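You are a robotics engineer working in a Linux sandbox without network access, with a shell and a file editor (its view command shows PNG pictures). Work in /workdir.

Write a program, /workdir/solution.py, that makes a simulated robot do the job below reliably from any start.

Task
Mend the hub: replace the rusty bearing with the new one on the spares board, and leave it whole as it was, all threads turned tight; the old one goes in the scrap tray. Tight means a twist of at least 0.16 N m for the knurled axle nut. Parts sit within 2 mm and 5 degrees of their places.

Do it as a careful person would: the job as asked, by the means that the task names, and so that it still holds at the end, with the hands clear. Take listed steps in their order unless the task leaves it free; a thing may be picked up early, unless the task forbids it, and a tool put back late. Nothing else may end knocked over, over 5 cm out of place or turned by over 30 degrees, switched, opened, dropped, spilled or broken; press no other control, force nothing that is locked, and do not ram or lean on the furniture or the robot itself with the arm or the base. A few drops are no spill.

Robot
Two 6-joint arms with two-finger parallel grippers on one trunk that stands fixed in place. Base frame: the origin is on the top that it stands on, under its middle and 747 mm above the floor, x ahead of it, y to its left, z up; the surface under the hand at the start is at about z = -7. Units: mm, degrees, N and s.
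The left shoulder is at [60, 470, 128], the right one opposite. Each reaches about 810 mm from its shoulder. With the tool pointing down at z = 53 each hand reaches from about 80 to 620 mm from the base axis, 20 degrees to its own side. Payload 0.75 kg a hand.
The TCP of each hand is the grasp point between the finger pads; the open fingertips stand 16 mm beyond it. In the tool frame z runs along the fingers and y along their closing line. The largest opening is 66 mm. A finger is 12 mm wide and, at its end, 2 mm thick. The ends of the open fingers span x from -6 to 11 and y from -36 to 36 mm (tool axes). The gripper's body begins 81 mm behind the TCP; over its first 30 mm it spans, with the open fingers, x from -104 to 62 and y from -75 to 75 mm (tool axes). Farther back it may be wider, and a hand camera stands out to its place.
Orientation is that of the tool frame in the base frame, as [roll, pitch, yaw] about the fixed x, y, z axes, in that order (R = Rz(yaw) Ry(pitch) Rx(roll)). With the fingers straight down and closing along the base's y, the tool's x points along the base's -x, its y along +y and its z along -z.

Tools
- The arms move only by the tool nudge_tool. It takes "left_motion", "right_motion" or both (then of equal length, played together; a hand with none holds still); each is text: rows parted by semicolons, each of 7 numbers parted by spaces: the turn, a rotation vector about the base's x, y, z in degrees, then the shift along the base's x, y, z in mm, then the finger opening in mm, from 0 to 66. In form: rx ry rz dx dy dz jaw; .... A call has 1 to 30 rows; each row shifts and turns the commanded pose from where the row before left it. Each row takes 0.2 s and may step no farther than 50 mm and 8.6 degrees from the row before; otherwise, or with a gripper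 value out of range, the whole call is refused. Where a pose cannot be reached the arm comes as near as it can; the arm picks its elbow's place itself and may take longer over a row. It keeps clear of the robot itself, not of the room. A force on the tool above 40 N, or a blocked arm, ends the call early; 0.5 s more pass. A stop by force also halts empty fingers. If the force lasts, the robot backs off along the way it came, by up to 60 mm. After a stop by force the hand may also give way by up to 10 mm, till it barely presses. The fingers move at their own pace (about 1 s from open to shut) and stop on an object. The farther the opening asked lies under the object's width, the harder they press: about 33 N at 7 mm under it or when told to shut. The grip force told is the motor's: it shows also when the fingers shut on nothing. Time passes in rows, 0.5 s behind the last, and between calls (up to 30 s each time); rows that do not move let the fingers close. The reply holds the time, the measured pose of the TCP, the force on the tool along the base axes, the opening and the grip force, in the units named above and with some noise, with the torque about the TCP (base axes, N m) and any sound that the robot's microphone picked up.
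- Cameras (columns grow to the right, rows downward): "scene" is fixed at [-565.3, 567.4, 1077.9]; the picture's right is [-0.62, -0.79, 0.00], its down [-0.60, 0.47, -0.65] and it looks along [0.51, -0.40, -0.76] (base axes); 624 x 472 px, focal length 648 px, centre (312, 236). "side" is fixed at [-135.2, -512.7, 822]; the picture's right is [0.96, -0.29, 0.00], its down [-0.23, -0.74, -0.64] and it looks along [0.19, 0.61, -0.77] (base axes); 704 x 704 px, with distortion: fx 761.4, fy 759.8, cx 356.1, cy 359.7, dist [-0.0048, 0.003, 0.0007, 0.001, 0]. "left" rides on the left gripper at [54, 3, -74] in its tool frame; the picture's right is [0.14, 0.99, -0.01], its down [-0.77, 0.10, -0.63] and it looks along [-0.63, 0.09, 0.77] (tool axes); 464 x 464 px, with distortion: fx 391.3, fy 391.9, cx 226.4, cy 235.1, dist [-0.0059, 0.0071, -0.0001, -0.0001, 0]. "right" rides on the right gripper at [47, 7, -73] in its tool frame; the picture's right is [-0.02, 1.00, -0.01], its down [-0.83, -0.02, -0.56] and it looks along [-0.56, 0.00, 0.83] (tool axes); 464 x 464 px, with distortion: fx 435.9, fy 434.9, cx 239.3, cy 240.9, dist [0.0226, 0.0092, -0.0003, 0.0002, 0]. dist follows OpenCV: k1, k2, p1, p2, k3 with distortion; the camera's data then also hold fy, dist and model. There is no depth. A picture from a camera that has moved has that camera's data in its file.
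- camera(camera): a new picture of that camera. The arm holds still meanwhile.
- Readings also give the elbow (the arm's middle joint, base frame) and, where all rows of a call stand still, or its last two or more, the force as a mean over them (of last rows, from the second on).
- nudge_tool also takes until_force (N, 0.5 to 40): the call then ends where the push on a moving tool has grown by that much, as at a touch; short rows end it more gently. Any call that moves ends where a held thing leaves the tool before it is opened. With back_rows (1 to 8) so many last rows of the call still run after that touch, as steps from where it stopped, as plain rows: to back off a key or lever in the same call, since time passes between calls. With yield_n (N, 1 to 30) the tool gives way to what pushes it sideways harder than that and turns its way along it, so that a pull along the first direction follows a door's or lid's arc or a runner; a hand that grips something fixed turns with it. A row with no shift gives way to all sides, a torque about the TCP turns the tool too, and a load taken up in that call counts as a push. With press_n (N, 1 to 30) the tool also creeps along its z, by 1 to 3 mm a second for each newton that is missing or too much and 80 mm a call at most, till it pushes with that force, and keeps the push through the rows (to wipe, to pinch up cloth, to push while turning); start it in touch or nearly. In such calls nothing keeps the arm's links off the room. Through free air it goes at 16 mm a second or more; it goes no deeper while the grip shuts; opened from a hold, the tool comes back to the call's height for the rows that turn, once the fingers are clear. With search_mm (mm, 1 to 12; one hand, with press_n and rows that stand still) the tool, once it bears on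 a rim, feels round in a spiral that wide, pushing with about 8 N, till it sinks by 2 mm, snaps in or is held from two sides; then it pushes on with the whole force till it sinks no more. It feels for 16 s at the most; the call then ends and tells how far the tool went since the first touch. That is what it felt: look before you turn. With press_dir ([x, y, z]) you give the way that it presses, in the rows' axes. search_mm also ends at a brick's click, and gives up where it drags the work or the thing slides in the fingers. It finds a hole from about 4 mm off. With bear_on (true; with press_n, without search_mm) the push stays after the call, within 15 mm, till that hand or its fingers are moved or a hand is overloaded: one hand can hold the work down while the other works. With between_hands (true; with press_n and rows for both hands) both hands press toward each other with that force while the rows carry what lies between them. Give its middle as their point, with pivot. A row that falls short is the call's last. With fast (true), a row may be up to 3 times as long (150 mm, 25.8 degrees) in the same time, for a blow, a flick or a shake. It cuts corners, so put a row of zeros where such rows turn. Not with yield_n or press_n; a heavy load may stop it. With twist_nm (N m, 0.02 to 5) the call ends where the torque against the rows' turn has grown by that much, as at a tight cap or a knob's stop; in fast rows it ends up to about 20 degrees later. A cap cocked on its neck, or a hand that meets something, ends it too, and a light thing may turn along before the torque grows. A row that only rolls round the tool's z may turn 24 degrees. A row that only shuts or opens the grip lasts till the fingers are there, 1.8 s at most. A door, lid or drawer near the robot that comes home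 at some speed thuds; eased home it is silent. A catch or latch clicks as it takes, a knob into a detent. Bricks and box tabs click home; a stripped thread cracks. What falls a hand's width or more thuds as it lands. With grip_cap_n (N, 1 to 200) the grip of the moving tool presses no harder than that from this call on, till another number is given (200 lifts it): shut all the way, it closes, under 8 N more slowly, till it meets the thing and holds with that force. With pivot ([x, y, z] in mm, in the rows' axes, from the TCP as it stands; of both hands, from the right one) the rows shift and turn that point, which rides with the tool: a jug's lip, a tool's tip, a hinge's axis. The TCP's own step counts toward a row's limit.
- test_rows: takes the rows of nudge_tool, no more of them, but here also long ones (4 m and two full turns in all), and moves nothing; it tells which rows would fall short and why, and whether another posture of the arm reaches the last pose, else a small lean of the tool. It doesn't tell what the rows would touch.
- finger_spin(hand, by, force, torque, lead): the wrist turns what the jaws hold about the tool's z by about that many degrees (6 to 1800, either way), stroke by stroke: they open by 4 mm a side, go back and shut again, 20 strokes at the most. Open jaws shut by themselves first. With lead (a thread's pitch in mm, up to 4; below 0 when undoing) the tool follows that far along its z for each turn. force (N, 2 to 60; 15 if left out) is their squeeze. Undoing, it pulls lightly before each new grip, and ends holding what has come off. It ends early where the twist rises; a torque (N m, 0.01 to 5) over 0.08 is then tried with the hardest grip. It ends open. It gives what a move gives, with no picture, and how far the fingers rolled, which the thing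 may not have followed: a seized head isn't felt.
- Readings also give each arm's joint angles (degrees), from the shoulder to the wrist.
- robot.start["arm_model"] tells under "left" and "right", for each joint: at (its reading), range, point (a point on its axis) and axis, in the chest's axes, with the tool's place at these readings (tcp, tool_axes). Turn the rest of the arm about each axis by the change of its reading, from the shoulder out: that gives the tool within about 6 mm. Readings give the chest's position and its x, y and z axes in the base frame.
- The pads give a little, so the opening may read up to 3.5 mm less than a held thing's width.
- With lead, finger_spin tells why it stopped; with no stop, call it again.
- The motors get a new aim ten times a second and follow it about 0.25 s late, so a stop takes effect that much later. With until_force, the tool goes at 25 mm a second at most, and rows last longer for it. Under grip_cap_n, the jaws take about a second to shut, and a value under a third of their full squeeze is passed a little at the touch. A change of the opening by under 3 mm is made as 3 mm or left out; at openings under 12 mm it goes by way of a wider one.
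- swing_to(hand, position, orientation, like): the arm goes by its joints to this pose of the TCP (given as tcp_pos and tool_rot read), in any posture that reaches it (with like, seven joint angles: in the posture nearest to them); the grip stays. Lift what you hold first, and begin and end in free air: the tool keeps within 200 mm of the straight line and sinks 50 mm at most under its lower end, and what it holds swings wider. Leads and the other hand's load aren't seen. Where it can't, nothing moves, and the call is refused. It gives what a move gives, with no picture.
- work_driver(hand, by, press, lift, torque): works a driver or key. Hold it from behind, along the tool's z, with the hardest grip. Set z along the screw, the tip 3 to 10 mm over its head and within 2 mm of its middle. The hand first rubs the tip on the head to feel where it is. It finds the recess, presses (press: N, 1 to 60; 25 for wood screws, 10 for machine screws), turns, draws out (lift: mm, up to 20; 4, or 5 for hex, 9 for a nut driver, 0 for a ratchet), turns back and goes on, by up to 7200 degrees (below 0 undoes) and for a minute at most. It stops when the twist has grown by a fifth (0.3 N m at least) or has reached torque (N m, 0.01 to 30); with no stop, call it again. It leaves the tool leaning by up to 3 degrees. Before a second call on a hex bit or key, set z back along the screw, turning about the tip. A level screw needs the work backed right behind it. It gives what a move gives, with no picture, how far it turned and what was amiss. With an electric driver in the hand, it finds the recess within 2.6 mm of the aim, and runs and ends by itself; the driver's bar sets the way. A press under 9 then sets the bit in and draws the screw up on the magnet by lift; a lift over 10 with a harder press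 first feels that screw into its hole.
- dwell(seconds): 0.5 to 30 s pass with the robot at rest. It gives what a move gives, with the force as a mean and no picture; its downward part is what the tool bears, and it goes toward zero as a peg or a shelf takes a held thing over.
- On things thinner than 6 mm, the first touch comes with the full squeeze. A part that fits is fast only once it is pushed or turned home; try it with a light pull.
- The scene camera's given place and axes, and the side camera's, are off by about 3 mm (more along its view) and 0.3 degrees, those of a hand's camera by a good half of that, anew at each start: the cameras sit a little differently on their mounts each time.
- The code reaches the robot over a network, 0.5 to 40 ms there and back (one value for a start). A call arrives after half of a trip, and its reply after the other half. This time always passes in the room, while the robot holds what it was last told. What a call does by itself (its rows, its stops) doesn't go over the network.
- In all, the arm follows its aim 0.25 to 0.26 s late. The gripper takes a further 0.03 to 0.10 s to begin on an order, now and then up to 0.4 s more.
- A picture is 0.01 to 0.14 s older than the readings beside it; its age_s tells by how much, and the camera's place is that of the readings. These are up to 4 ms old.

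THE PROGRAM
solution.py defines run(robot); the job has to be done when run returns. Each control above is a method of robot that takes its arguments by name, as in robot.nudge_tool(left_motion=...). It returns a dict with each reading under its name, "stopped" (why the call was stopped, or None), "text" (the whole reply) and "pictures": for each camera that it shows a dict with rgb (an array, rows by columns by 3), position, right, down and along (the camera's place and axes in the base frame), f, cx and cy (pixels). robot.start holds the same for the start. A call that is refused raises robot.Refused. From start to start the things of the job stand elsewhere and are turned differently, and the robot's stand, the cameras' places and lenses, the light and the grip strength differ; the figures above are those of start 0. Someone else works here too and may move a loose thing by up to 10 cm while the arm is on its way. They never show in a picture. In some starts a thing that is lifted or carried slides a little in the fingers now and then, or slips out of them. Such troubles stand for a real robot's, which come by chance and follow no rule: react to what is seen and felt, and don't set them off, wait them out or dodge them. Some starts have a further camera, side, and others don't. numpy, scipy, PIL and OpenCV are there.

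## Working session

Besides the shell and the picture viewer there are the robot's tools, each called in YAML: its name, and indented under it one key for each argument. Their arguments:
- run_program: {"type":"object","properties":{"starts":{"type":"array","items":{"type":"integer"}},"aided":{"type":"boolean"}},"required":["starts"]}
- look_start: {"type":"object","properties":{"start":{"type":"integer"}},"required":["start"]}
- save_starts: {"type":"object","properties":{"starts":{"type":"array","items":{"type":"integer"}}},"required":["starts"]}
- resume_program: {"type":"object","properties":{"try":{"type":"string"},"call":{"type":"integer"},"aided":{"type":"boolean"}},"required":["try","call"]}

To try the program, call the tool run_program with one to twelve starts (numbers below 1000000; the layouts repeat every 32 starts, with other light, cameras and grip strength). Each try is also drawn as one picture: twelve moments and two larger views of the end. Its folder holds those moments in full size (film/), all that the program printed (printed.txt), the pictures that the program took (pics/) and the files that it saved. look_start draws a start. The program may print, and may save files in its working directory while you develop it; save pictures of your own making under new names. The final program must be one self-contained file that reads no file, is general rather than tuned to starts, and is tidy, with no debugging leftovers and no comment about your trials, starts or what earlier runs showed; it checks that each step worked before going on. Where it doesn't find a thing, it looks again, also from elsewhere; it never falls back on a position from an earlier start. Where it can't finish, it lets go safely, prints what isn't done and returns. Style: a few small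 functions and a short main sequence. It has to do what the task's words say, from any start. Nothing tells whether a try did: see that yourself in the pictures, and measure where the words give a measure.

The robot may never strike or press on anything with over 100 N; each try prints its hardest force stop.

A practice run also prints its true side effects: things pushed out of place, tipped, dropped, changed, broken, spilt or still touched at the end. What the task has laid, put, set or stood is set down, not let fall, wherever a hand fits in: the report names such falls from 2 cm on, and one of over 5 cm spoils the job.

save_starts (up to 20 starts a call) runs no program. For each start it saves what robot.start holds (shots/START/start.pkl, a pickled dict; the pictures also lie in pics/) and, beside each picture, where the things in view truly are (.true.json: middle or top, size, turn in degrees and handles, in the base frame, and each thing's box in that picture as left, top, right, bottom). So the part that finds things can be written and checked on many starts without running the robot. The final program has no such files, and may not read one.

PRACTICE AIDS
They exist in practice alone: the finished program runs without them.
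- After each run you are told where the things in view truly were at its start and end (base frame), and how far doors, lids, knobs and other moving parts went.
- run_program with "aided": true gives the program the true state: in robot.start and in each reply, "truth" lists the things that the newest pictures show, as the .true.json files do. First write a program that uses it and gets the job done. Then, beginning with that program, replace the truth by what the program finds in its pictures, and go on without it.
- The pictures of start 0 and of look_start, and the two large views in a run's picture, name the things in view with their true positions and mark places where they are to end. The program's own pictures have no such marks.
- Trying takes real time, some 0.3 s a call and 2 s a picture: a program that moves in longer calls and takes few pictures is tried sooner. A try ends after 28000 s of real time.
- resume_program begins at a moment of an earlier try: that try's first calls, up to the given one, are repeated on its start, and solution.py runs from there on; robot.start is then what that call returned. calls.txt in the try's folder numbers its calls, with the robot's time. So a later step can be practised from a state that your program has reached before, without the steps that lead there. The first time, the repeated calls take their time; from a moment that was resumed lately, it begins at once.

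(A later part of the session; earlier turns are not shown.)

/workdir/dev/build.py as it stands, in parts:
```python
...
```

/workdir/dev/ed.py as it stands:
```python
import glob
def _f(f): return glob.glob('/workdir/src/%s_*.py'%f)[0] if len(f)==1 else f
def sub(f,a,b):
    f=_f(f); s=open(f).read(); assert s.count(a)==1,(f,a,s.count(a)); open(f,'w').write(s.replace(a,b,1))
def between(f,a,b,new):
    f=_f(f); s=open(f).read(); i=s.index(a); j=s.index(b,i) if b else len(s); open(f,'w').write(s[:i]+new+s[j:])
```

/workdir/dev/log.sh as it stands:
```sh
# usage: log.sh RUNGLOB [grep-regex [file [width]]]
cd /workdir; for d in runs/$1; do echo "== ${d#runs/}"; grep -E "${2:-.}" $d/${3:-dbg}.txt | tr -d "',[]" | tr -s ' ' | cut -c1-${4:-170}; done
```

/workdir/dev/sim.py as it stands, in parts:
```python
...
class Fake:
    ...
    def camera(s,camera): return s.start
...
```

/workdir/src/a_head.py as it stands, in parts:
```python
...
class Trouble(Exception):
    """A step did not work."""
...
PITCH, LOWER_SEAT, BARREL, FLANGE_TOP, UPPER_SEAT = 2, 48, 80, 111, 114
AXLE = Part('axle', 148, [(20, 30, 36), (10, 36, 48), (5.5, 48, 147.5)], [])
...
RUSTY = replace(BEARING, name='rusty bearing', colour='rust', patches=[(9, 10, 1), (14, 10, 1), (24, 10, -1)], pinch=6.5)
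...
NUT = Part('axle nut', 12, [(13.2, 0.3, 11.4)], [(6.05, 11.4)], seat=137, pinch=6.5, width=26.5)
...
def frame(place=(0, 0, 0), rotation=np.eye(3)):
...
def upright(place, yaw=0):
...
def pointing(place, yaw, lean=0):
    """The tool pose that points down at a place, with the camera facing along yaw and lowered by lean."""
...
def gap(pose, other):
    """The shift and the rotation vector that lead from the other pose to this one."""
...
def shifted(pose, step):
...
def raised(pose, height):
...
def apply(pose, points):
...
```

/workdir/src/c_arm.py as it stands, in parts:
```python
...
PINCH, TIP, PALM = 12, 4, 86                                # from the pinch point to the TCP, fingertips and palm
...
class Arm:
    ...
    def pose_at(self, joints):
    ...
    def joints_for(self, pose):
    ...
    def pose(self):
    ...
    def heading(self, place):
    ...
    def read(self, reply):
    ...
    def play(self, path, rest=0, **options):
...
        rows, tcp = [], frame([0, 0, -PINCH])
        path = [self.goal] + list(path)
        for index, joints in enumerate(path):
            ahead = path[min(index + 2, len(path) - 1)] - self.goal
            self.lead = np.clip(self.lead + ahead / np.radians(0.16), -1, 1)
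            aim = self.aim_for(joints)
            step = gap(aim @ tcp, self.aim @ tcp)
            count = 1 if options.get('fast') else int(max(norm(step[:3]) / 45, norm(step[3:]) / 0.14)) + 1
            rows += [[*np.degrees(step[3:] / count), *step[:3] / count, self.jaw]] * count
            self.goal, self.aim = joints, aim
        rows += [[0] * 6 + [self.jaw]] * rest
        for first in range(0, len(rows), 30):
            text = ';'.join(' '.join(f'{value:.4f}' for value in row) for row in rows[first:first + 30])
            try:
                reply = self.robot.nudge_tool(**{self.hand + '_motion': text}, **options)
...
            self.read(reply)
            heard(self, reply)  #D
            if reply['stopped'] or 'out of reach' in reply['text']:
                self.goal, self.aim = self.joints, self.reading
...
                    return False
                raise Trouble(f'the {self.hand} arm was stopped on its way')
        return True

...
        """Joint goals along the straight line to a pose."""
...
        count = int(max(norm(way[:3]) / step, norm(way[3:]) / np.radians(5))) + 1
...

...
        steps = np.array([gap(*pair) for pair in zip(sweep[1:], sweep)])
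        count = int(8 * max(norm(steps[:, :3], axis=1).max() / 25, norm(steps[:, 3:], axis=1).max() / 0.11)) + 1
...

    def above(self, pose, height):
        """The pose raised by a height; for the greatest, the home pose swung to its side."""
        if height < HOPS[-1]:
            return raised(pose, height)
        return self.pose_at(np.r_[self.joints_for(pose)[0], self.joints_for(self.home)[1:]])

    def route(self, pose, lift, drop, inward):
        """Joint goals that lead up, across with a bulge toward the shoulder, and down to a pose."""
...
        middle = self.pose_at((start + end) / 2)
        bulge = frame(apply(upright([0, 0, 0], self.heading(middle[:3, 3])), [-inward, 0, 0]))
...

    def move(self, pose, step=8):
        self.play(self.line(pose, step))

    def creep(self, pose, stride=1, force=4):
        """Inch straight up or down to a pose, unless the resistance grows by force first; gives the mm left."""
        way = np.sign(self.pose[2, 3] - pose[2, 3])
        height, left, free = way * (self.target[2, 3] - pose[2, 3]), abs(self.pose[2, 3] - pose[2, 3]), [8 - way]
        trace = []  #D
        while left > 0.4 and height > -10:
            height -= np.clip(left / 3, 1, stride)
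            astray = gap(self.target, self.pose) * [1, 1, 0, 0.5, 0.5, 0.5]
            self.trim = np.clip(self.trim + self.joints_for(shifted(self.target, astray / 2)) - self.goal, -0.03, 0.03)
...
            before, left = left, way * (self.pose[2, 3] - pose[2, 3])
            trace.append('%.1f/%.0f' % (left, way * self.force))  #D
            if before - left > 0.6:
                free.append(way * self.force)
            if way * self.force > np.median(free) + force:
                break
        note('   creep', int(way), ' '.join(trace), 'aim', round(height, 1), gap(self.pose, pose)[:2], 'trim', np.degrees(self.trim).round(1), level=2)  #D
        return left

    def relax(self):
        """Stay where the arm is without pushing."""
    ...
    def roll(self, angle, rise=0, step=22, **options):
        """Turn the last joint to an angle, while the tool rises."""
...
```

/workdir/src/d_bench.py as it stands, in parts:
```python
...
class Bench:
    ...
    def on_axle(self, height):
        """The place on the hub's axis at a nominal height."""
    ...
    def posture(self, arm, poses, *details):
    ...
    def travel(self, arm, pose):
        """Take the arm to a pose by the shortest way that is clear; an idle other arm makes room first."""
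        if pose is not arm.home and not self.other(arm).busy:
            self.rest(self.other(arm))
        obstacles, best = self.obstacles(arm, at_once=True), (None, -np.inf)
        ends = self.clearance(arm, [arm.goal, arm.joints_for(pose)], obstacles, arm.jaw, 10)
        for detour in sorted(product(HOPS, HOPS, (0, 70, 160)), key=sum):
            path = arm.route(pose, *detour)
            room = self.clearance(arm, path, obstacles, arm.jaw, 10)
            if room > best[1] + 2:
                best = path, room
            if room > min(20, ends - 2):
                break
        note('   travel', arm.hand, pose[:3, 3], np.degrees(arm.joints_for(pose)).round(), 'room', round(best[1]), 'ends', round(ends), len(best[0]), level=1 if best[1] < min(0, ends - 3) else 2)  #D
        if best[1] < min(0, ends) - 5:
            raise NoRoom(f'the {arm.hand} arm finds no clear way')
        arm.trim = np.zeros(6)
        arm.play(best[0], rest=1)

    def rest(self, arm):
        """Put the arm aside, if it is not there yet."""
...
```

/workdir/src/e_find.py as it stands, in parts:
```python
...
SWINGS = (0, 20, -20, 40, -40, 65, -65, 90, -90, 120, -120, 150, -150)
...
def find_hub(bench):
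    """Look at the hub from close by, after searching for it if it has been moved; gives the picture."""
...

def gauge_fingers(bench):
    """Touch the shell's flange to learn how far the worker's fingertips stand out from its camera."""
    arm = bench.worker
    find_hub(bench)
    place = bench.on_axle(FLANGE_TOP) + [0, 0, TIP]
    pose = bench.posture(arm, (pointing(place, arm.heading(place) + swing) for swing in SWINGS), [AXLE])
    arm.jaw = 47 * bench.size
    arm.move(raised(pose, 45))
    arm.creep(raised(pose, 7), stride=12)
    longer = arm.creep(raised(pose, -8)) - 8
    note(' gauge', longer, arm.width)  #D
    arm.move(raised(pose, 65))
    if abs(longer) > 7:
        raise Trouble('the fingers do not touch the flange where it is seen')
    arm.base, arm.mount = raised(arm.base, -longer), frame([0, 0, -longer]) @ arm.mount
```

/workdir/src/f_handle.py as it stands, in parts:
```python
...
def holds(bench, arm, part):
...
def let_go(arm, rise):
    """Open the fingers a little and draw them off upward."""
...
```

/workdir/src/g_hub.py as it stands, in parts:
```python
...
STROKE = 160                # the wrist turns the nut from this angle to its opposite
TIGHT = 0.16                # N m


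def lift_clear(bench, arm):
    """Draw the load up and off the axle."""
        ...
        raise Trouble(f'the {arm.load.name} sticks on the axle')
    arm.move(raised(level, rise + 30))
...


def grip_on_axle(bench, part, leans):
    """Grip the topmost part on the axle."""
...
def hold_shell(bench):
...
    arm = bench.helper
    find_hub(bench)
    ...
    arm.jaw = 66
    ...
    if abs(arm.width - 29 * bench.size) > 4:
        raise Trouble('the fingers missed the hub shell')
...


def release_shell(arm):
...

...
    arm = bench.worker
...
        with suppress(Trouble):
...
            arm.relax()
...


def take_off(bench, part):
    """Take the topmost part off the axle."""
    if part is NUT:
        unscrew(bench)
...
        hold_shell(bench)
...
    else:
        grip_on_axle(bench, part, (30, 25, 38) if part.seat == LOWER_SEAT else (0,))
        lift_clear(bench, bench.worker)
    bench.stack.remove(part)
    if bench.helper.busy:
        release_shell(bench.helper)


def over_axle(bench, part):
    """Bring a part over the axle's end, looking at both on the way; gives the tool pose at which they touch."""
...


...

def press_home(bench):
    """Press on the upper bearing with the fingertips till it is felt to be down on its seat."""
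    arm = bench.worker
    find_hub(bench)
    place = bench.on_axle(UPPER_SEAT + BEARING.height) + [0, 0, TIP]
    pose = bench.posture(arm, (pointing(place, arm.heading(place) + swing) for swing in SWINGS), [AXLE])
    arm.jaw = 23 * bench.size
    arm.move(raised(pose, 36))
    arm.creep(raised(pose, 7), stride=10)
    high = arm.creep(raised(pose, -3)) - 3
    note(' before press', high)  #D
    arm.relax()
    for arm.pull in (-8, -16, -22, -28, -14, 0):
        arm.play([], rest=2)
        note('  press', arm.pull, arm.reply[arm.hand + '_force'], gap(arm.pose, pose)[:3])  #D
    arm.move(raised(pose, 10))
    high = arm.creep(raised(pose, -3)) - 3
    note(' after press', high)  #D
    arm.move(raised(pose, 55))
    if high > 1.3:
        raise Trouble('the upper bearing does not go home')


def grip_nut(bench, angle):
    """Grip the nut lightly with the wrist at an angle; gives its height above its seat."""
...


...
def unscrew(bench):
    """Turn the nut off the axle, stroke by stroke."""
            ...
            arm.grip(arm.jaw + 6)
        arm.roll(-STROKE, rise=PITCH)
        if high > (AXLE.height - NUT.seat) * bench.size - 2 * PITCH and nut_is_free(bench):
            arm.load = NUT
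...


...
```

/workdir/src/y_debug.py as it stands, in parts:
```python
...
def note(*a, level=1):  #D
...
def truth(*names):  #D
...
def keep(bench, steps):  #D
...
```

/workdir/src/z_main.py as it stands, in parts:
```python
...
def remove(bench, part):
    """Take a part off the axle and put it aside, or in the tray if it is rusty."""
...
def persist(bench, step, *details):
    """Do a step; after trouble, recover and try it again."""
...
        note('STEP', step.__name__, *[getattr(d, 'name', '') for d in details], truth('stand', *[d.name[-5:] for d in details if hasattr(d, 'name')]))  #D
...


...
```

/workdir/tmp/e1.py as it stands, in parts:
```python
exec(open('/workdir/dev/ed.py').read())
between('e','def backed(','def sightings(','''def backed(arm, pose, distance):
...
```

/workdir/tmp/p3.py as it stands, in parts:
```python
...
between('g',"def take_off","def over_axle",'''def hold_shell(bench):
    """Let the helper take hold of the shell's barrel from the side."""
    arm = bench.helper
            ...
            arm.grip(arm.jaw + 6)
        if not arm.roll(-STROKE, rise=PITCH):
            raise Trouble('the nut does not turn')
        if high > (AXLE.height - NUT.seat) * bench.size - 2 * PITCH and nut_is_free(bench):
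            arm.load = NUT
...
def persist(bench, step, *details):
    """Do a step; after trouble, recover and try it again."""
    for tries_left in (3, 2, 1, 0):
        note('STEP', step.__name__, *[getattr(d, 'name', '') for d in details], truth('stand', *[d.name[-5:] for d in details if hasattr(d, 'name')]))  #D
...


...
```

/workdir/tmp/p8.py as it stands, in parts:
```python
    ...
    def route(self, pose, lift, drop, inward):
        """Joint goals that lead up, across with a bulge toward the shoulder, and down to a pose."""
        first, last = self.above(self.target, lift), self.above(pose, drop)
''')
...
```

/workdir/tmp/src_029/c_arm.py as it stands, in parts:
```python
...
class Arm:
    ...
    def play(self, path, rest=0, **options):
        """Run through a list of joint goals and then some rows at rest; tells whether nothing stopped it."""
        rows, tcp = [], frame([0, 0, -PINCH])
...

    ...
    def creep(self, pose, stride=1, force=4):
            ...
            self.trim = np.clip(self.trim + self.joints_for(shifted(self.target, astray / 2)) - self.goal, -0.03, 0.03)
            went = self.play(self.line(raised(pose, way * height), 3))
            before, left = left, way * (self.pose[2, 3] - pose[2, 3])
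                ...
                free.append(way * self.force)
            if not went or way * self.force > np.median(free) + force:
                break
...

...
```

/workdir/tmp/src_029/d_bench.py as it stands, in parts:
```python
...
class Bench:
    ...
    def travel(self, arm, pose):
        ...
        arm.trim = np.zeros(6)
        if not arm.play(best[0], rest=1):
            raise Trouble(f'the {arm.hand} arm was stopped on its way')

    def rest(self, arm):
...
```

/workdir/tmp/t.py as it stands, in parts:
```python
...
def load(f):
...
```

View /workdir/tmp/m.png

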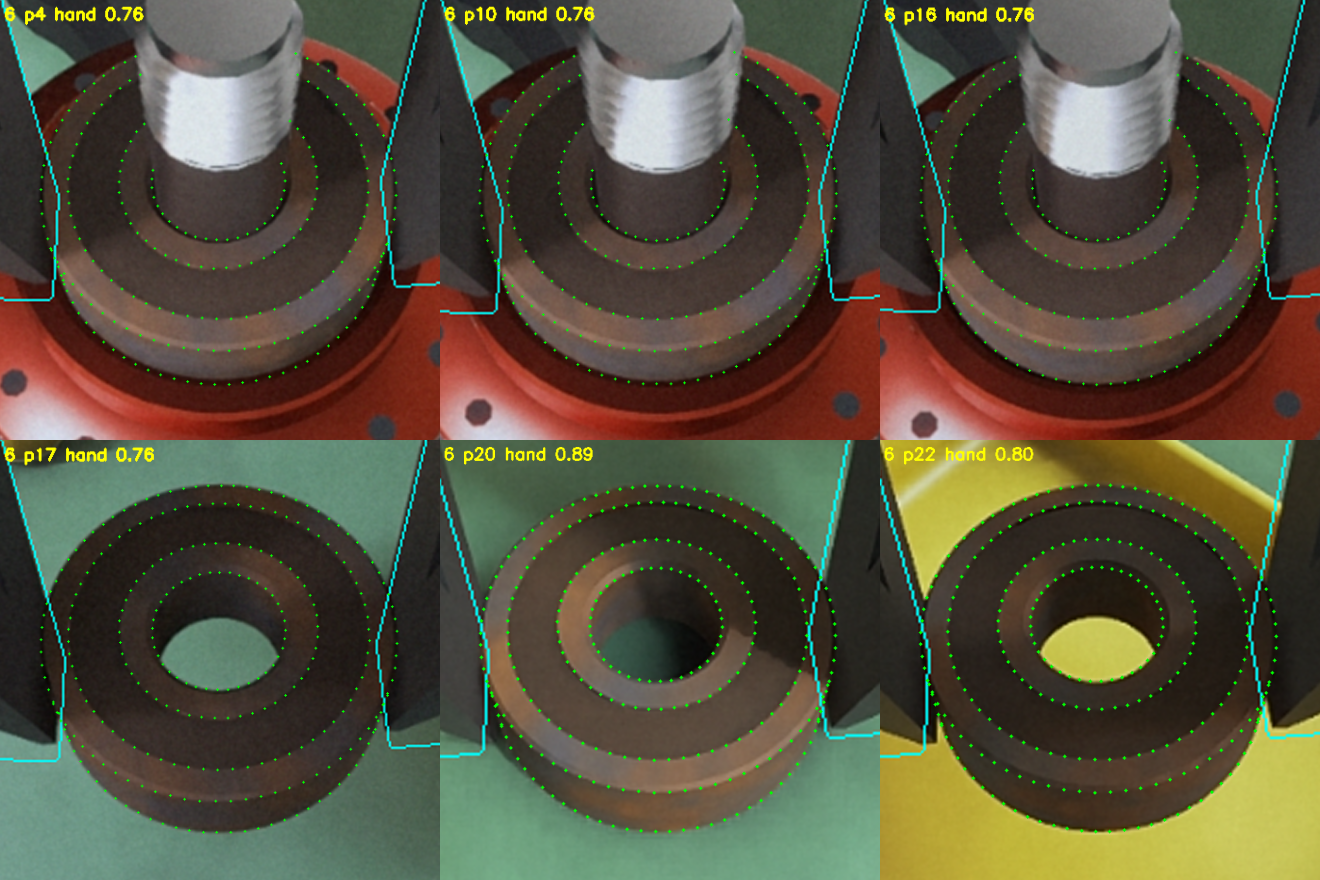

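```bash
cd /workdir && python3 - <<'EOF'
exec(open('/workdir/dev/ed.py').read())
# stops raise Trouble, except the stop on twist
sub('c','''"""Run through a list of joint goals and then some rows at rest; tells whether nothing stopped it."""''','''"""Run through a list of joint goals and then some rows at rest; tells whether no twist stopped it."""''')
sub('c','''            reply = self.robot.nudge_tool(**{self.hand + '_motion': text}, **options)
''','''            try:
                reply = self.robot.nudge_tool(**{self.hand + '_motion': text}, **options)
            except self.robot.Refused as refusal:
                raise Trouble(f'a move of the {self.hand} arm was refused') from refusal
''')
sub('c','''                self.goal, self.aim = self.joints, self.reading
                return False
''','''                self.goal, self.aim = self.joints, self.reading
                if 'torque grew' in reply['text']:
                    return False
                raise Trouble(f'the {self.hand} arm was stopped on its way')
''')
between('c','    def line(self','    def above(','''    def line(self, pose, step):
        """Joint goals along the straight line to a pose."""
        way = gap(pose, self.target)
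        count = int(max(norm(way[:3]) / step, norm(way[3:]) / np.radians(5))) + 1
        return [self.joints_for(shifted(self.target, way * share)) for share in np.linspace(0, 1, count + 1)[1:]]

    def curve(self, *knots):
        """Joint goals along a smooth curve through the given ones."""
        spline = CubicSpline(np.linspace(0, 1, len(knots)), knots)
        sweep = [self.pose_at(joints) for joints in spline(np.linspace(0, 1, 9))]
        steps = np.array([gap(*pair) for pair in zip(sweep[1:], sweep)])
        count = int(8 * max(norm(steps[:, :3], axis=1).max() / 25, norm(steps[:, 3:], axis=1).max() / 0.11)) + 1
        return list(spline(np.linspace(0, 1, count + 1)[1:]))

''')
between('c',"        first, last = self.above(self.target, lift)",'    def creep(','''        start, end = self.joints_for(self.above(self.target, lift)), self.joints_for(self.above(pose, drop))
        middle = self.pose_at((start + end) / 2)
        bulge = frame(apply(upright([0, 0, 0], self.heading(middle[:3, 3])), [-inward, 0, 0]))
        middle = self.joints_for(bulge @ middle) if inward else (start + end) / 2
        return self.curve(self.goal, start) + self.curve(start, middle, end) + self.curve(end, self.joints_for(pose))

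    def move(self, pose, step=8):
        self.play(self.line(pose, step))

''')
sub('c','went = self.play(self.line(raised(pose, way * height), 3))','self.move(raised(pose, way * height), 3)')
sub('c','if not went or way * self.force','if way * self.force')
sub('d','''        if not arm.play(best[0], rest=1):
            raise Trouble(f'the {arm.hand} arm was stopped on its way')
''','''        arm.play(best[0], rest=1)
''')
sub('g','''        if not arm.roll(-STROKE, rise=PITCH):
            raise Trouble('the nut does not turn')
''','''        arm.roll(-STROKE, rise=PITCH)
''')
sub('g','''    arm.move(raised(level, rise + 30))
''','''    arm.move(raised(level, rise + 30))
    if not holds(bench, arm, arm.load):
        raise Trouble(f'the {arm.load.name} has slipped from the fingers')
''')
sub('g','''"""Let the helper take hold of the shell's barrel from the side."""''','''"""Let the helper take hold of the shell's barrel from the side and bear down on it."""''')
sub('g','''        raise Trouble('the fingers missed the hub shell')
''','''        raise Trouble('the fingers missed the hub shell')
    for arm.pull in (-10, -18, -23, -28):
        arm.move(arm.target)
        note('  bear', arm.pull, gap(arm.pose, arm.target)[:3], arm.reply[arm.hand + '_force'], truth('stand'), level=2)  #D
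''')
between('g','def pull_out(','def over_axle(','''def pull_out(bench, part):
    """Pull the upper bearing ever harder till it comes out of the shell; if it slips, grip it again."""
    arm = bench.worker
    for _ in range(4):
        grip_on_axle(bench, part, (0,))
        gripped = arm.pose
        with suppress(Trouble):
            while arm.pull < 35 and arm.pose[2, 3] < gripped[2, 3] + 7:
                arm.pull += 5
                arm.move(raised(arm.target, 1))
                note('  pull', arm.pull, gap(arm.pose, gripped)[:3], gap(bench.helper.pose, bench.helper.target)[:3], arm.reply[arm.hand + '_force'], arm.width, truth('rusty', 'shell'), level=2)  #D
            arm.relax()
            return lift_clear(bench, arm)
        note(' pull failed')  #D
        let_go(arm, gripped[2, 3] + 55 - arm.pose[2, 3])
    raise Trouble(f'the {part.name} sticks in the shell')


def take_off(bench, part):
    """Take the topmost part off the axle."""
    if part is NUT:
        unscrew(bench)
    elif part.seat == UPPER_SEAT:
        hold_shell(bench)
        pull_out(bench, part)
    else:
        grip_on_axle(bench, part, (30, 25, 38) if part.seat == LOWER_SEAT else (0,))
        lift_clear(bench, bench.worker)
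    bench.stack.remove(part)
    if bench.helper.busy:
        release_shell(bench.helper)


''')
sub('z','for tries_left in (3, 2, 1, 0):','for tries_left in range(5, -1, -1):')
EOF
cat > tmp/x3.py <<'EOF'
def off(bench): take_off(bench, RUSTY); bench.rest(bench.helper); raise KeyError
def experiment(bench, steps): return [(off,)]
EOF
python3 dev/build.py 031_start6:223 tmp/x3.py
```

```text
(no output)
```

resume_program:
  try: "031_start6"
  call: 223
  aided: true

```text
start 6: the program ran to its end; ended at 596 s after 231 calls; force stops 0; side effects: rusty bearing is still touched; picture: runs/037_start6/film.png
truly, at the start (base frame, mm): axle stand middle [178.0, -79.0, 79.0], turned -111.0 degrees; hub shell middle [178.0, -79.0, 92.0], turned -111.0 degrees; bearing middle [199.0, -321.0, 13.0], turned 72.0 degrees; dust cap middle [178.0, -79.0, 140.0], turned -111.0 degrees; knurled axle nut middle [178.0, -79.0, 157.0], turned 128.0 degrees; rusty bearing middle [178.0, -79.0, 127.0], turned -111.0 degrees; scrap tray top [118.0, 199.0, 3.0], turned 58.0 degrees; orange t-shirt middle [438.0, 413.0, 32.0], its own corners (two of the hem, then the upper outer ends) [[417.0, 497.0, 1.0], [441.0, 421.0, 1.0], [342.0, 359.0, 1.0], [508.0, 475.0, 1.0]], the middle of its top edge [415.0, 322.0, 2.0], 21% lying open; spares board middle [185.0, -297.0, 3.0], turned -113.0 degrees
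truly, at the end (base frame, mm): axle stand middle [178.0, -78.0, 79.0], turned -111.0 degrees; bearing middle [178.0, -78.0, 57.0], turned -101.0 degrees; spacer tube middle [178.0, -78.0, 92.0], turned -101.0 degrees; hub shell middle [178.0, -78.0, 92.0], turned -99.0 degrees; bearing middle [199.0, -321.0, 13.0], turned 72.0 degrees; dust cap middle [336.0, -124.0, 7.0], turned -130.0 degrees; knurled axle nut middle [68.0, -156.0, 6.0], turned 101.0 degrees; rusty bearing middle [179.0, -78.0, 193.0], turned -85.0 degrees; scrap tray top [118.0, 199.0, 3.0], turned 58.0 degrees; spares board middle [185.0, -297.0, 3.0], turned -113.0 degrees; orange t-shirt middle [438.0, 413.0, 32.0], its own corners (two of the hem, then the upper outer ends) [[417.0, 497.0, 1.0], [441.0, 421.0, 1.0], [342.0, 359.0, 1.0], [508.0, 475.0, 1.0]], the middle of its top edge [415.0, 322.0, 2.0], 21% lying open; hub leaflet middle [469.0, 24.0, 132.0], turned -71.0 degrees; scrap tray middle [118.0, 199.0, 10.0], turned -122.0 degrees
CRASH
```

```bash
cd /workdir && bash dev/log.sh '037*' 'TROUB|pull|grasp|!|helper|bear |creep -1|see hand' all 190 | head -60
```

```text
== 037_start6
228/304 helper sees 3.27 1.04 0.4 -80.3 22.99 117.66 -3.03 -30.66 1.4 
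231/310 helper holds 30.3 -0.24 0.2 -0.37 (axle st 178 -79 79 0)
232/311 bear -10 -0.86 1.39 -1.71 1.0 -6.3 7.0 (axle st 178 -79 79 0)
233/312 bear -18 -1.49 3.2 -3.65 0.9 -5.9 15.4 (axle st 178 -79 79 0)
234/313 bear -23 -1.8 3.54 -5.38 1.0 -7.3 22.7 (axle st 178 -79 79 0)
235/314 bear -28 -1.78 3.56 -5.39 1.3 -3.7 30.3 (axle st 178 -79 79 0)
253/336 grasp rusty bearing 32.6 32.7 f 3.5 0.23 0.68 6.68
254/336 see hand rusty bearing 184.95 -79.7 123.9 0.1 0. 0.78 scores 0.78 0.7 0.58 0.36 slid -0.66 -0.57 -0.52 -0.1 0.04 -0. free -0.66 -0.56 -0.53 -0.14 0.03 -0. p4
255/338 pull 5 0.2 0.22 0.05 -1.78 3.56 -5.39 -5.9 -15.6 -9.7 32.6 (hub she 178 -78 92 0) (rusty b 178 -78 127 0)
256/339 pull 10 0.24 0.21 0.23 -1.78 3.56 -5.39 -5.0 -16.3 -20.6 32.6 (hub she 178 -78 92 0) (rusty b 178 -78 128 0)
257/340 pull 15 0.21 0.24 0.4 -1.78 3.56 -5.39 -3.4 -8.2 -20.5 32.6 (hub she 178 -78 92 0) (rusty b 178 -78 128 1)
258/341 pull 20 0.33 0.25 0.49 -1.78 3.56 -5.39 -5.1 -10.9 -28.0 32.6 (hub she 178 -78 92 0) (rusty b 178 -78 128 0)
259/342 pull 25 0.44 0.76 2.54 -1.78 3.56 -5.39 -4.1 -10.1 -30.8 32.6 (hub she 178 -78 92 0) (rusty b 178 -78 128 2)
260/342 pull 30 0.72 1.16 4.64 -1.78 3.56 -5.39 -4.4 -10.7 -32.6 32.6 (hub she 178 -78 92 0) (rusty b 178 -78 129 3)
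261/344 ! right stopped in row 2 (right hand): the held thing left the tool; the commanded pose is now the measured one 195.6 -66.83 171.02 -0.3 -2.0 -1.2
261/344 pull failed
282/367 grasp rusty bearing 32.9 33.1 f -0.1 -0.12 0.46 6.77
283/367 see hand rusty bearing 185.27 -78.98 124.38 -1.5 0.3 0.74 scores 0.74 0.67 0.56 0.35 slid -0.93 -0.23 -1.09 1.27 -0.54 -0. free -0.39 -0.62 -2.29 3.47 -0.3 -0.01 p7
284/368 pull 5 -0.04 0.06 1.82 -1.78 3.56 -5.39 -0.9 -1.2 -15.0 32.9 (hub she 178 -78 94 0) (rusty b 178 -78 131 5)
285/369 pull 10 0.03 -0.12 3.16 -1.78 3.56 -5.39 1.7 7.3 -19.1 32.9 (hub she 178 -78 95 0) (rusty b 178 -78 132 4)
286/370 pull 15 0.11 -0.08 5.82 -1.78 3.56 -5.39 0.4 0.9 -24.5 32.9 (hub she 178 -78 97 1) (rusty b 178 -78 134 5)
287/371 pull 20 -0.03 -0.12 7.39 -1.78 3.56 -5.39 0.7 7.4 -23.9 32.9 (hub she 178 -78 99 1) (rusty b 178 -78 136 4)
289/373 creep -1 32.4/24 aim 28.4 -0.26 -0.78 trim 0.4 -0.2 0.3 -0.8 -0.3 0.5
289/373 pull failed
312/400 grasp rusty bearing 32.9 33.2 f -0.2 0.39 0.93 6.62
313/400 see hand rusty bearing 185.12 -79.45 125.37 -1.9 0.4 0.77 scores 0.77 0.68 0.6 0.32 slid 0.92 -0.83 -1.92 1.79 -0.74 -0.01 free 1.07 -0.98 -2.33 2.69 -0.83 -0.02 p10
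314/401 pull 5 0.05 0.13 2.56 -1.78 3.56 -5.39 1.2 5.3 -10.0 32.9 (hub she 178 -78 94 1) (rusty b 178 -78 132 4)
315/402 pull 10 0.11 -0.22 5.19 -1.78 3.56 -5.39 0.9 2.8 -17.3 32.9 (hub she 178 -79 96 1) (rusty b 178 -78 134 4)
316/403 pull 15 0.08 -0.11 7.63 -1.78 3.56 -5.39 -0.4 -0.7 -21.9 32.9 (hub she 178 -79 99 1) (rusty b 178 -78 137 4)
318/405 creep -1 30.6/22 aim 27.2 -0.29 -0.23 trim 0.2 -0.4 0.6 -0.5 -0.8 0.1
318/405 pull failed
341/432 grasp rusty bearing 32.6 32.6 f -1.7 1.06 0.97 7.06
342/432 see hand rusty bearing 185.28 -79.69 126.86 -0.6 -0.6 0.76 scores 0.76 0.67 0.58 0.46 slid 0.04 -0.82 -3.37 0.16 -0.73 -0. free 0.09 -0.81 -3.53 0.13 -0.77 -0. p13
343/433 pull 5 -0.09 -0.02 2.62 -1.78 3.56 -5.39 0.0 -1.3 -17.2 32.6 (hub she 178 -79 95 0) (rusty b 178 -79 133 1)
344/434 pull 10 -0.11 0. 6.15 -1.78 3.56 -5.39 0.7 3.7 -17.1 32.6 (hub she 178 -79 98 1) (rusty b 178 -78 136 1)
345/435 pull 15 -0.05 0.23 8.32 -1.78 3.56 -5.39 -0.1 -1.9 -21.5 32.6 (hub she 178 -79 100 2) (rusty b 178 -78 139 2)
352/442 creep -1 19.3/9 15.0/9 8.3/8 3.5/8 2.0/7 -0.6/6 aim 9.1 1.51 -0.04 trim 0.1 0.4 -0.6 0. 0.8 0.3
357/450 ! left "left hand out of reach approached as far as the arm can: row 8 (row 8: the arm cant take that pose from this posture; short by 4.0 mm and 1.0 degrees)" 282.2 37.91 202.97 -1.
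357/450 TROUBLE the left arm was stopped on its way | off:1430 rest:639 travel:634 play:421
367/474 helper sees 3.07 1.01 0.71 -80.65 23.16 117.75 -3.32 -31.38 1.86
370/480 helper holds 28.9 0.04 -0.29 0.04 (axle st 178 -78 79 0)
371/481 bear -10 -0.25 0.31 0.07 0.6 -7.4 5.5 (axle st 178 -78 79 0)
372/482 bear -18 -0.46 0.86 0.04 2.5 -9.7 17.2 (axle st 178 -78 79 0)
373/483 bear -23 -0.79 2.38 -3.61 1.8 -5.2 25.1 (axle st 178 -78 79 0)
374/484 bear -28 -0.83 2.58 -4.14 1.8 -10.0 29.5 (axle st 178 -78 79 0)
391/506 grasp rusty bearing 31.1 32.5 f 1.4 1.05 4.89 6.42
392/506 see hand rusty bearing 183.43 -80.96 117.97 0.3 -0.2 0.29 scores 0.14 0.21 0.04 0.15 slid 3.36 -1.33 5.44 -0.37 -0.05 0. free 3.36 -1.33 5.44 -0.37 -0.05 0. p18
392/506 TROUBLE the rusty bearing is not in the fingers | off:1430 take_off:1079 pull_out:1059 grip_on_axle:1022 grasp:884 check_load:898
409/538 helper sees 3.35 0.66 0.51 -80.4 22.84 118.29 -3.15 -31.39 1.66
412/545 helper holds 28.9 -0.17 -1.44 0.92 (axle st 178 -78 79 0)
413/546 bear -10 -0.19 -1.11 0.3 2.4 -11.6 4.0 (axle st 178 -78 79 0)
414/546 bear -18 -0.13 -0.89 0.12 4.8 -18.7 14.6 (axle st 178 -78 79 0)
415/548 bear -23 -0.51 -0.07 -1.22 3.4 -16.5 22.4 (axle st 178 -78 79 0)
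416/548 bear -28 -1.08 1.88 -5.24 4.7 -14.8 28.5 (axle st 178 -78 79 0)
433/571 grasp rusty bearing 33.3 32.8 f -0.7 0.14 0.54 6.72
434/571 see hand rusty bearing 185.17 -79.35 125.34 0.2 2.3 0.75 scores 0.75 0.69 0.34 0.58 slid 0.13 -0.42 -2.22 0.9 2.07 -0. free 0.53 -0.53 -2.65 1.66 3.26 -0. p24
435/572 pull 5 -0.06 0.27 0.28 -1.08 1.88 -5.24 -1.2 -5.0 -7.3 33.3 (hub she 178 -77 92 0) (rusty b 178 -78 129 4)
436/573 pull 10 0. 0.23 0.75 -1.08 1.88 -5.24 -1.7 -5.2 -16.7 33.3 (hub she 178 -77 92 0) (rusty b 178 -78 130 4)
437/574 pull 15 -0.03 -0.23 2.02 -1.08 1.88 -5.24 -2.1 -3.1 -10.3 33.3 (hub she 178 -77 92 0) (rusty b 178 -78 131 4)
```

```bash
cd /workdir && cat > tmp/x3.py <<'EOF'
def off(bench):
    arm=bench.worker; h=bench.helper
    def T(): return [(t['centre'][2],t['yaw'],t['tilt']) for t in TRUTH['now'] if t['name'] in('hub shell','rusty bearing')]
    def log(s): h.read(arm.reply); note('X',s,arm.pull,(gap(arm.pose,g)*[1,1,1,57,57,57]).round(1),'h %.1f'%gap(h.pose,h.target)[2],arm.force,h.force,arm.reply[arm.hand+'_moment'],arm.width,T())
    hold_shell(bench); grip_on_axle(bench,RUSTY,(0,)); keep(bench,[]); g=arm.pose
    try:
        for arm.pull in (4,8): arm.move(raised(arm.target,1)); log('pull')
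        a=np.degrees(arm.goal[5])
        for d in (2,4,8,14,6,-2,-8,-14,0): arm.roll(a+d,step=2,rest=1); log('roll %d'%d)
        for arm.pull in (12,15):
            arm.move(raised(arm.target,1)); log('pull')
            for d in (8,-8,0):
                if arm.pose[2,3]<g[2,3]+7: arm.roll(a+d,step=2,rest=1); log('roll %d'%d)
    except Trouble: pass
    raise KeyError
def experiment(bench, steps): return [(off,)]
EOF
python3 dev/build.py 031_start6:223 tmp/x3.py
```

```text
(no output)
```

resume_program:
  try: "031_start6"
  call: 223
  aided: true

```text
start 6: the program ran to its end; ended at 360 s after 45 calls; force stops 0; side effects: hub shell is still touched; rusty bearing is still touched; picture: runs/038_start6/film.png
truly, at the start (base frame, mm): axle stand middle [178.0, -79.0, 79.0], turned -111.0 degrees; hub shell middle [178.0, -79.0, 92.0], turned -111.0 degrees; bearing middle [199.0, -321.0, 13.0], turned 72.0 degrees; dust cap middle [178.0, -79.0, 140.0], turned -111.0 degrees; knurled axle nut middle [178.0, -79.0, 157.0], turned 128.0 degrees; rusty bearing middle [178.0, -79.0, 127.0], turned -111.0 degrees; scrap tray top [118.0, 199.0, 3.0], turned 58.0 degrees; orange t-shirt middle [438.0, 413.0, 32.0], its own corners (two of the hem, then the upper outer ends) [[417.0, 497.0, 1.0], [441.0, 421.0, 1.0], [342.0, 359.0, 1.0], [508.0, 475.0, 1.0]], the middle of its top edge [415.0, 322.0, 2.0], 21% lying open; spares board middle [185.0, -297.0, 3.0], turned -113.0 degrees
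truly, at the end (base frame, mm): axle stand middle [178.0, -78.0, 79.0], turned -111.0 degrees; bearing middle [178.0, -78.0, 57.0], turned -105.0 degrees; hub shell middle [178.0, -78.0, 92.0], turned -101.0 degrees; bearing middle [199.0, -321.0, 13.0], turned 72.0 degrees; dust cap middle [336.0, -124.0, 7.0], turned -130.0 degrees; knurled axle nut middle [68.0, -156.0, 6.0], turned 101.0 degrees; rusty bearing middle [178.0, -78.0, 134.0], turned -97.0 degrees; scrap tray top [118.0, 199.0, 3.0], turned 58.0 degrees; spares board middle [185.0, -297.0, 3.0], turned -113.0 degrees; scrap tray middle [118.0, 199.0, 10.0], turned -122.0 degrees; hub leaflet middle [469.0, 24.0, 132.0], turned -71.0 degrees
CRASH
```

```bash
cd /workdir && bash dev/log.sh '038*' 'TROUB|X|grasp|!' all 190 | head -60; ls runs/038*/state*
```

```text
== 038_start6
251/335 grasp rusty bearing 32.6 33.0 f 2.9 -0.79 0.32 6.84
253/336 X pull 4 -0.3 -0.1 0.1 -0.1 0. -0. h -5.0 -11.5 32.4 0.31 0.06 0.01 32.6 (92.0 -101.0 0) (127.0 -101.0 0)
254/337 X pull 8 -0.3 -0.1 0.1 -0.2 -0.1 -0. h -5.0 -20.3 31.3 0.33 0.03 0.0 32.6 (92.0 -101.0 0) (128.0 -101.0 0)
255/338 X roll 2 8 -0.2 0. 0.2 -0.1 -0.1 -0.8 h -5.0 -17.8 32.2 -0.08 0.06 0.13 32.6 (92.0 -101.0 0) (128.0 -101.0 0)
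256/340 X roll 4 8 0.4 0.1 0.5 -0.1 -0.2 -2.4 h -5.0 -18.5 32.6 0.11 0.01 0.25 32.6 (92.0 -101.0 0) (128.0 -101.0 1)
257/341 X roll 8 8 0.5 0.5 1. -0.1 -0.4 -6.3 h -5.0 -15.7 31.7 0.27 0.01 0.27 32.6 (92.0 -101.0 0) (128.0 -104.0 1)
258/342 X roll 14 8 0.7 0.7 1.4 0. -0.4 -11.2 h -5.0 -19.2 31.4 0.91 -0.12 0.5 32.6 (92.0 -101.0 0) (128.0 -108.0 1)
259/344 X roll 6 8 0.8 0.9 1.5 0. -0.4 -7.3 h -5.1 -10.6 32.0 0.11 0.06 -0.23 32.6 (92.0 -101.0 0) (128.0 -105.0 1)
260/346 X roll -2 8 0.8 1. 1.8 0. -0.1 1.2 h -5.1 -10.4 32.7 -0.2 0.15 -0.23 32.6 (92.0 -101.0 0) (128.0 -97.0 1)
261/348 X roll -8 8 0.9 1.1 1.8 0.1 -0.1 6.7 h -5.1 -8.6 31.4 -0.3 0.19 -0.27 32.6 (92.0 -101.0 0) (128.0 -92.0 1)
262/349 X roll -14 8 0.8 1.2 1.9 0. -0. 12.7 h -5.1 -11.5 32.9 -0.32 0.05 -0.23 32.6 (92.0 -101.0 0) (129.0 -86.0 1)
263/352 X roll 0 8 1. 1. 2.9 -0. -0.4 1.7 h -5.1 -15.7 32.8 0.3 -0.18 0.25 32.6 (92.0 -101.0 0) (129.0 -96.0 1)
264/352 X pull 12 1. 1. 2.9 -0. -0.4 1.4 h -5.1 -12.6 32.1 -0.33 0.0 0.14 32.6 (92.0 -101.0 0) (129.0 -96.0 1)
265/354 X roll 8 12 1.2 1.2 3.2 -0. -0.7 -6.8 h -5.1 -14.4 32.4 0.06 -0.04 0.21 32.6 (92.0 -101.0 0) (130.0 -104.0 1)
266/357 X roll -8 12 1.1 1.4 4.8 0.1 -0.5 8. h -5.1 -10.4 32.2 -0.24 -0.04 0.03 32.6 (92.0 -101.0 0) (131.0 -89.0 1)
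267/359 X roll 0 12 1.3 1.4 6.6 0.1 -0.5 0.6 h -5.1 -3.7 31.9 -0.17 -0.19 0.08 32.6 (92.0 -101.0 0) (133.0 -97.0 1)
268/360 X pull 15 1.1 1.3 7.7 0.1 -0.5 0.4 h -5.1 -12.1 32.9 0.2 -0.14 0.01 32.6 (92.0 -101.0 0) (134.0 -97.0 1)
runs/038_start6/state223.pkl
runs/038_start6/state252.pkl
```

```bash
cd /workdir && python3 - <<'EOF'
exec(open('/workdir/dev/ed.py').read())
between('g','def pull_out(','def over_axle(','''def twist_out(arm):
    """Twist the gripped bearing to and fro under a growing pull till it comes out of the shell."""
    gripped, angle = arm.pose, np.degrees(arm.goal[5])
    for force in range(5, 21):
        arm.pull = force
        arm.roll(angle + 12 * (-1) ** force, rise=0.7, step=3)
        note('  pull', arm.pull, gap(arm.pose, gripped)[:3], arm.force, arm.twist, arm.width, truth('rusty', 'shell'), level=2)  #D
        if arm.pose[2, 3] > gripped[2, 3] + 6.5:
            return arm.relax()
    raise Trouble(f'the {arm.load.name} sticks in the shell')


def take_off(bench, part):
    """Take the topmost part off the axle."""
    if part is NUT:
        unscrew(bench)
    else:
        if part.seat == UPPER_SEAT:
            hold_shell(bench)
        grip_on_axle(bench, part, (30, 25, 38) if part.seat == LOWER_SEAT else (0,))
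        if bench.helper.busy:
            twist_out(bench.worker)
        lift_clear(bench, bench.worker)
    bench.stack.remove(part)
    if bench.helper.busy:
        release_shell(bench.helper)


''')
sub('g','''    for arm.pull in (-10, -18, -23, -28):
        arm.move(arm.target)
''','''    for force in (10, 18, 24):
        arm.pull = -force
        arm.play([])
''')
between('g','def press_home(','def grip_nut(','''def press_home(bench):
    """Press on the upper bearing with the fingertips till it is felt to be down on its seat."""
    arm = bench.worker
    pose = touch(bench, BEARING_FELT, 23)
    note(' before press', arm.pose[2, 3] - pose[2, 3])  #D
    for force in range(4, 52, 4):
        arm.pull = -force
        arm.play([], rest=2)
        high = arm.pose[2, 3] - pose[2, 3]
        note('  press', arm.pull, arm.force, round(high, 2), level=2)  #D
        if arm.force > (32 if high > 0.5 else 22):
            break
    note(' after press', high, arm.force)  #D
    arm.relax()
    arm.move(raised(pose, 55))
    if high > 1.4:
        raise Trouble('the upper bearing does not go home')


''')
between('e','def gauge_fingers(',None,'''def touch(bench, height, jaw):
    """Lower the fingertips, astride the axle, till they touch; gives the pose at which they would be at a height."""
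    arm = bench.worker
    find_hub(bench)
    place = bench.on_axle(height) + [0, 0, TIP]
    pose = bench.posture(arm, (pointing(place, arm.heading(place) + swing) for swing in SWINGS), [AXLE])
    arm.jaw = jaw * bench.size
    arm.move(raised(pose, (AXLE.height - height) * bench.size + 10))
    arm.creep(raised(pose, 8), stride=12)
    arm.creep(raised(pose, -8))
    arm.relax()
    return pose


def gauge_fingers(bench):
    """Touch the shell's flange to learn how far the worker's fingertips stand out from its camera."""
    arm = bench.worker
    pose = touch(bench, FLANGE_TOP, 47)
    longer = arm.pose[2, 3] - pose[2, 3]
    note(' gauge', longer, arm.width)  #D
    arm.move(raised(pose, 65))
    if abs(longer) > 7:
        raise Trouble('the fingers do not touch the flange where it is seen')
    arm.base, arm.mount = raised(arm.base, -longer), frame([0, 0, -longer]) @ arm.mount


''')
sub('g','''TIGHT = 0.16                # N m
''','''TIGHT = 0.16                # N m
BEARING_FELT = 122.6        # height of the fingertips on an upper bearing that is home
''')
EOF
python3 dev/build.py && python3 dev/t13.py '[1,6,10,12,17,22,27,30]' | grep -v why
```

```text
1 [188  82] [ 80 160] [332 236] [  0 -31   0] 34 34 -15.0 12
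6 [178 -79] [  72 -160] [ 344 -124] [  0 -30   0] 43 43 15.0 16
10 [208 -99] [  72 -160] [  -8 -168] [  0 -27   0] 41 41 0.0 14 8/34
12 [ 205 -134] [172  -4] [260  -8] [  0 -24   0] 29 28 0.0 12
17 [  69 -148] [ 200 -172] [ 264 -120] [-73  78 107] 33 33 -75.0 14
22 [139 -29] [  52 -160] [ -28 -168] [  0 -37   0] 35 35 -60.0 15 10/34
27 [191   0] [228 128] [-24 168] [  0 -39   0] 32 32 -15.0 12
30 [104 110] [236  92] [-20 172] [-54 -35  37] 28 28 30.0 17
```

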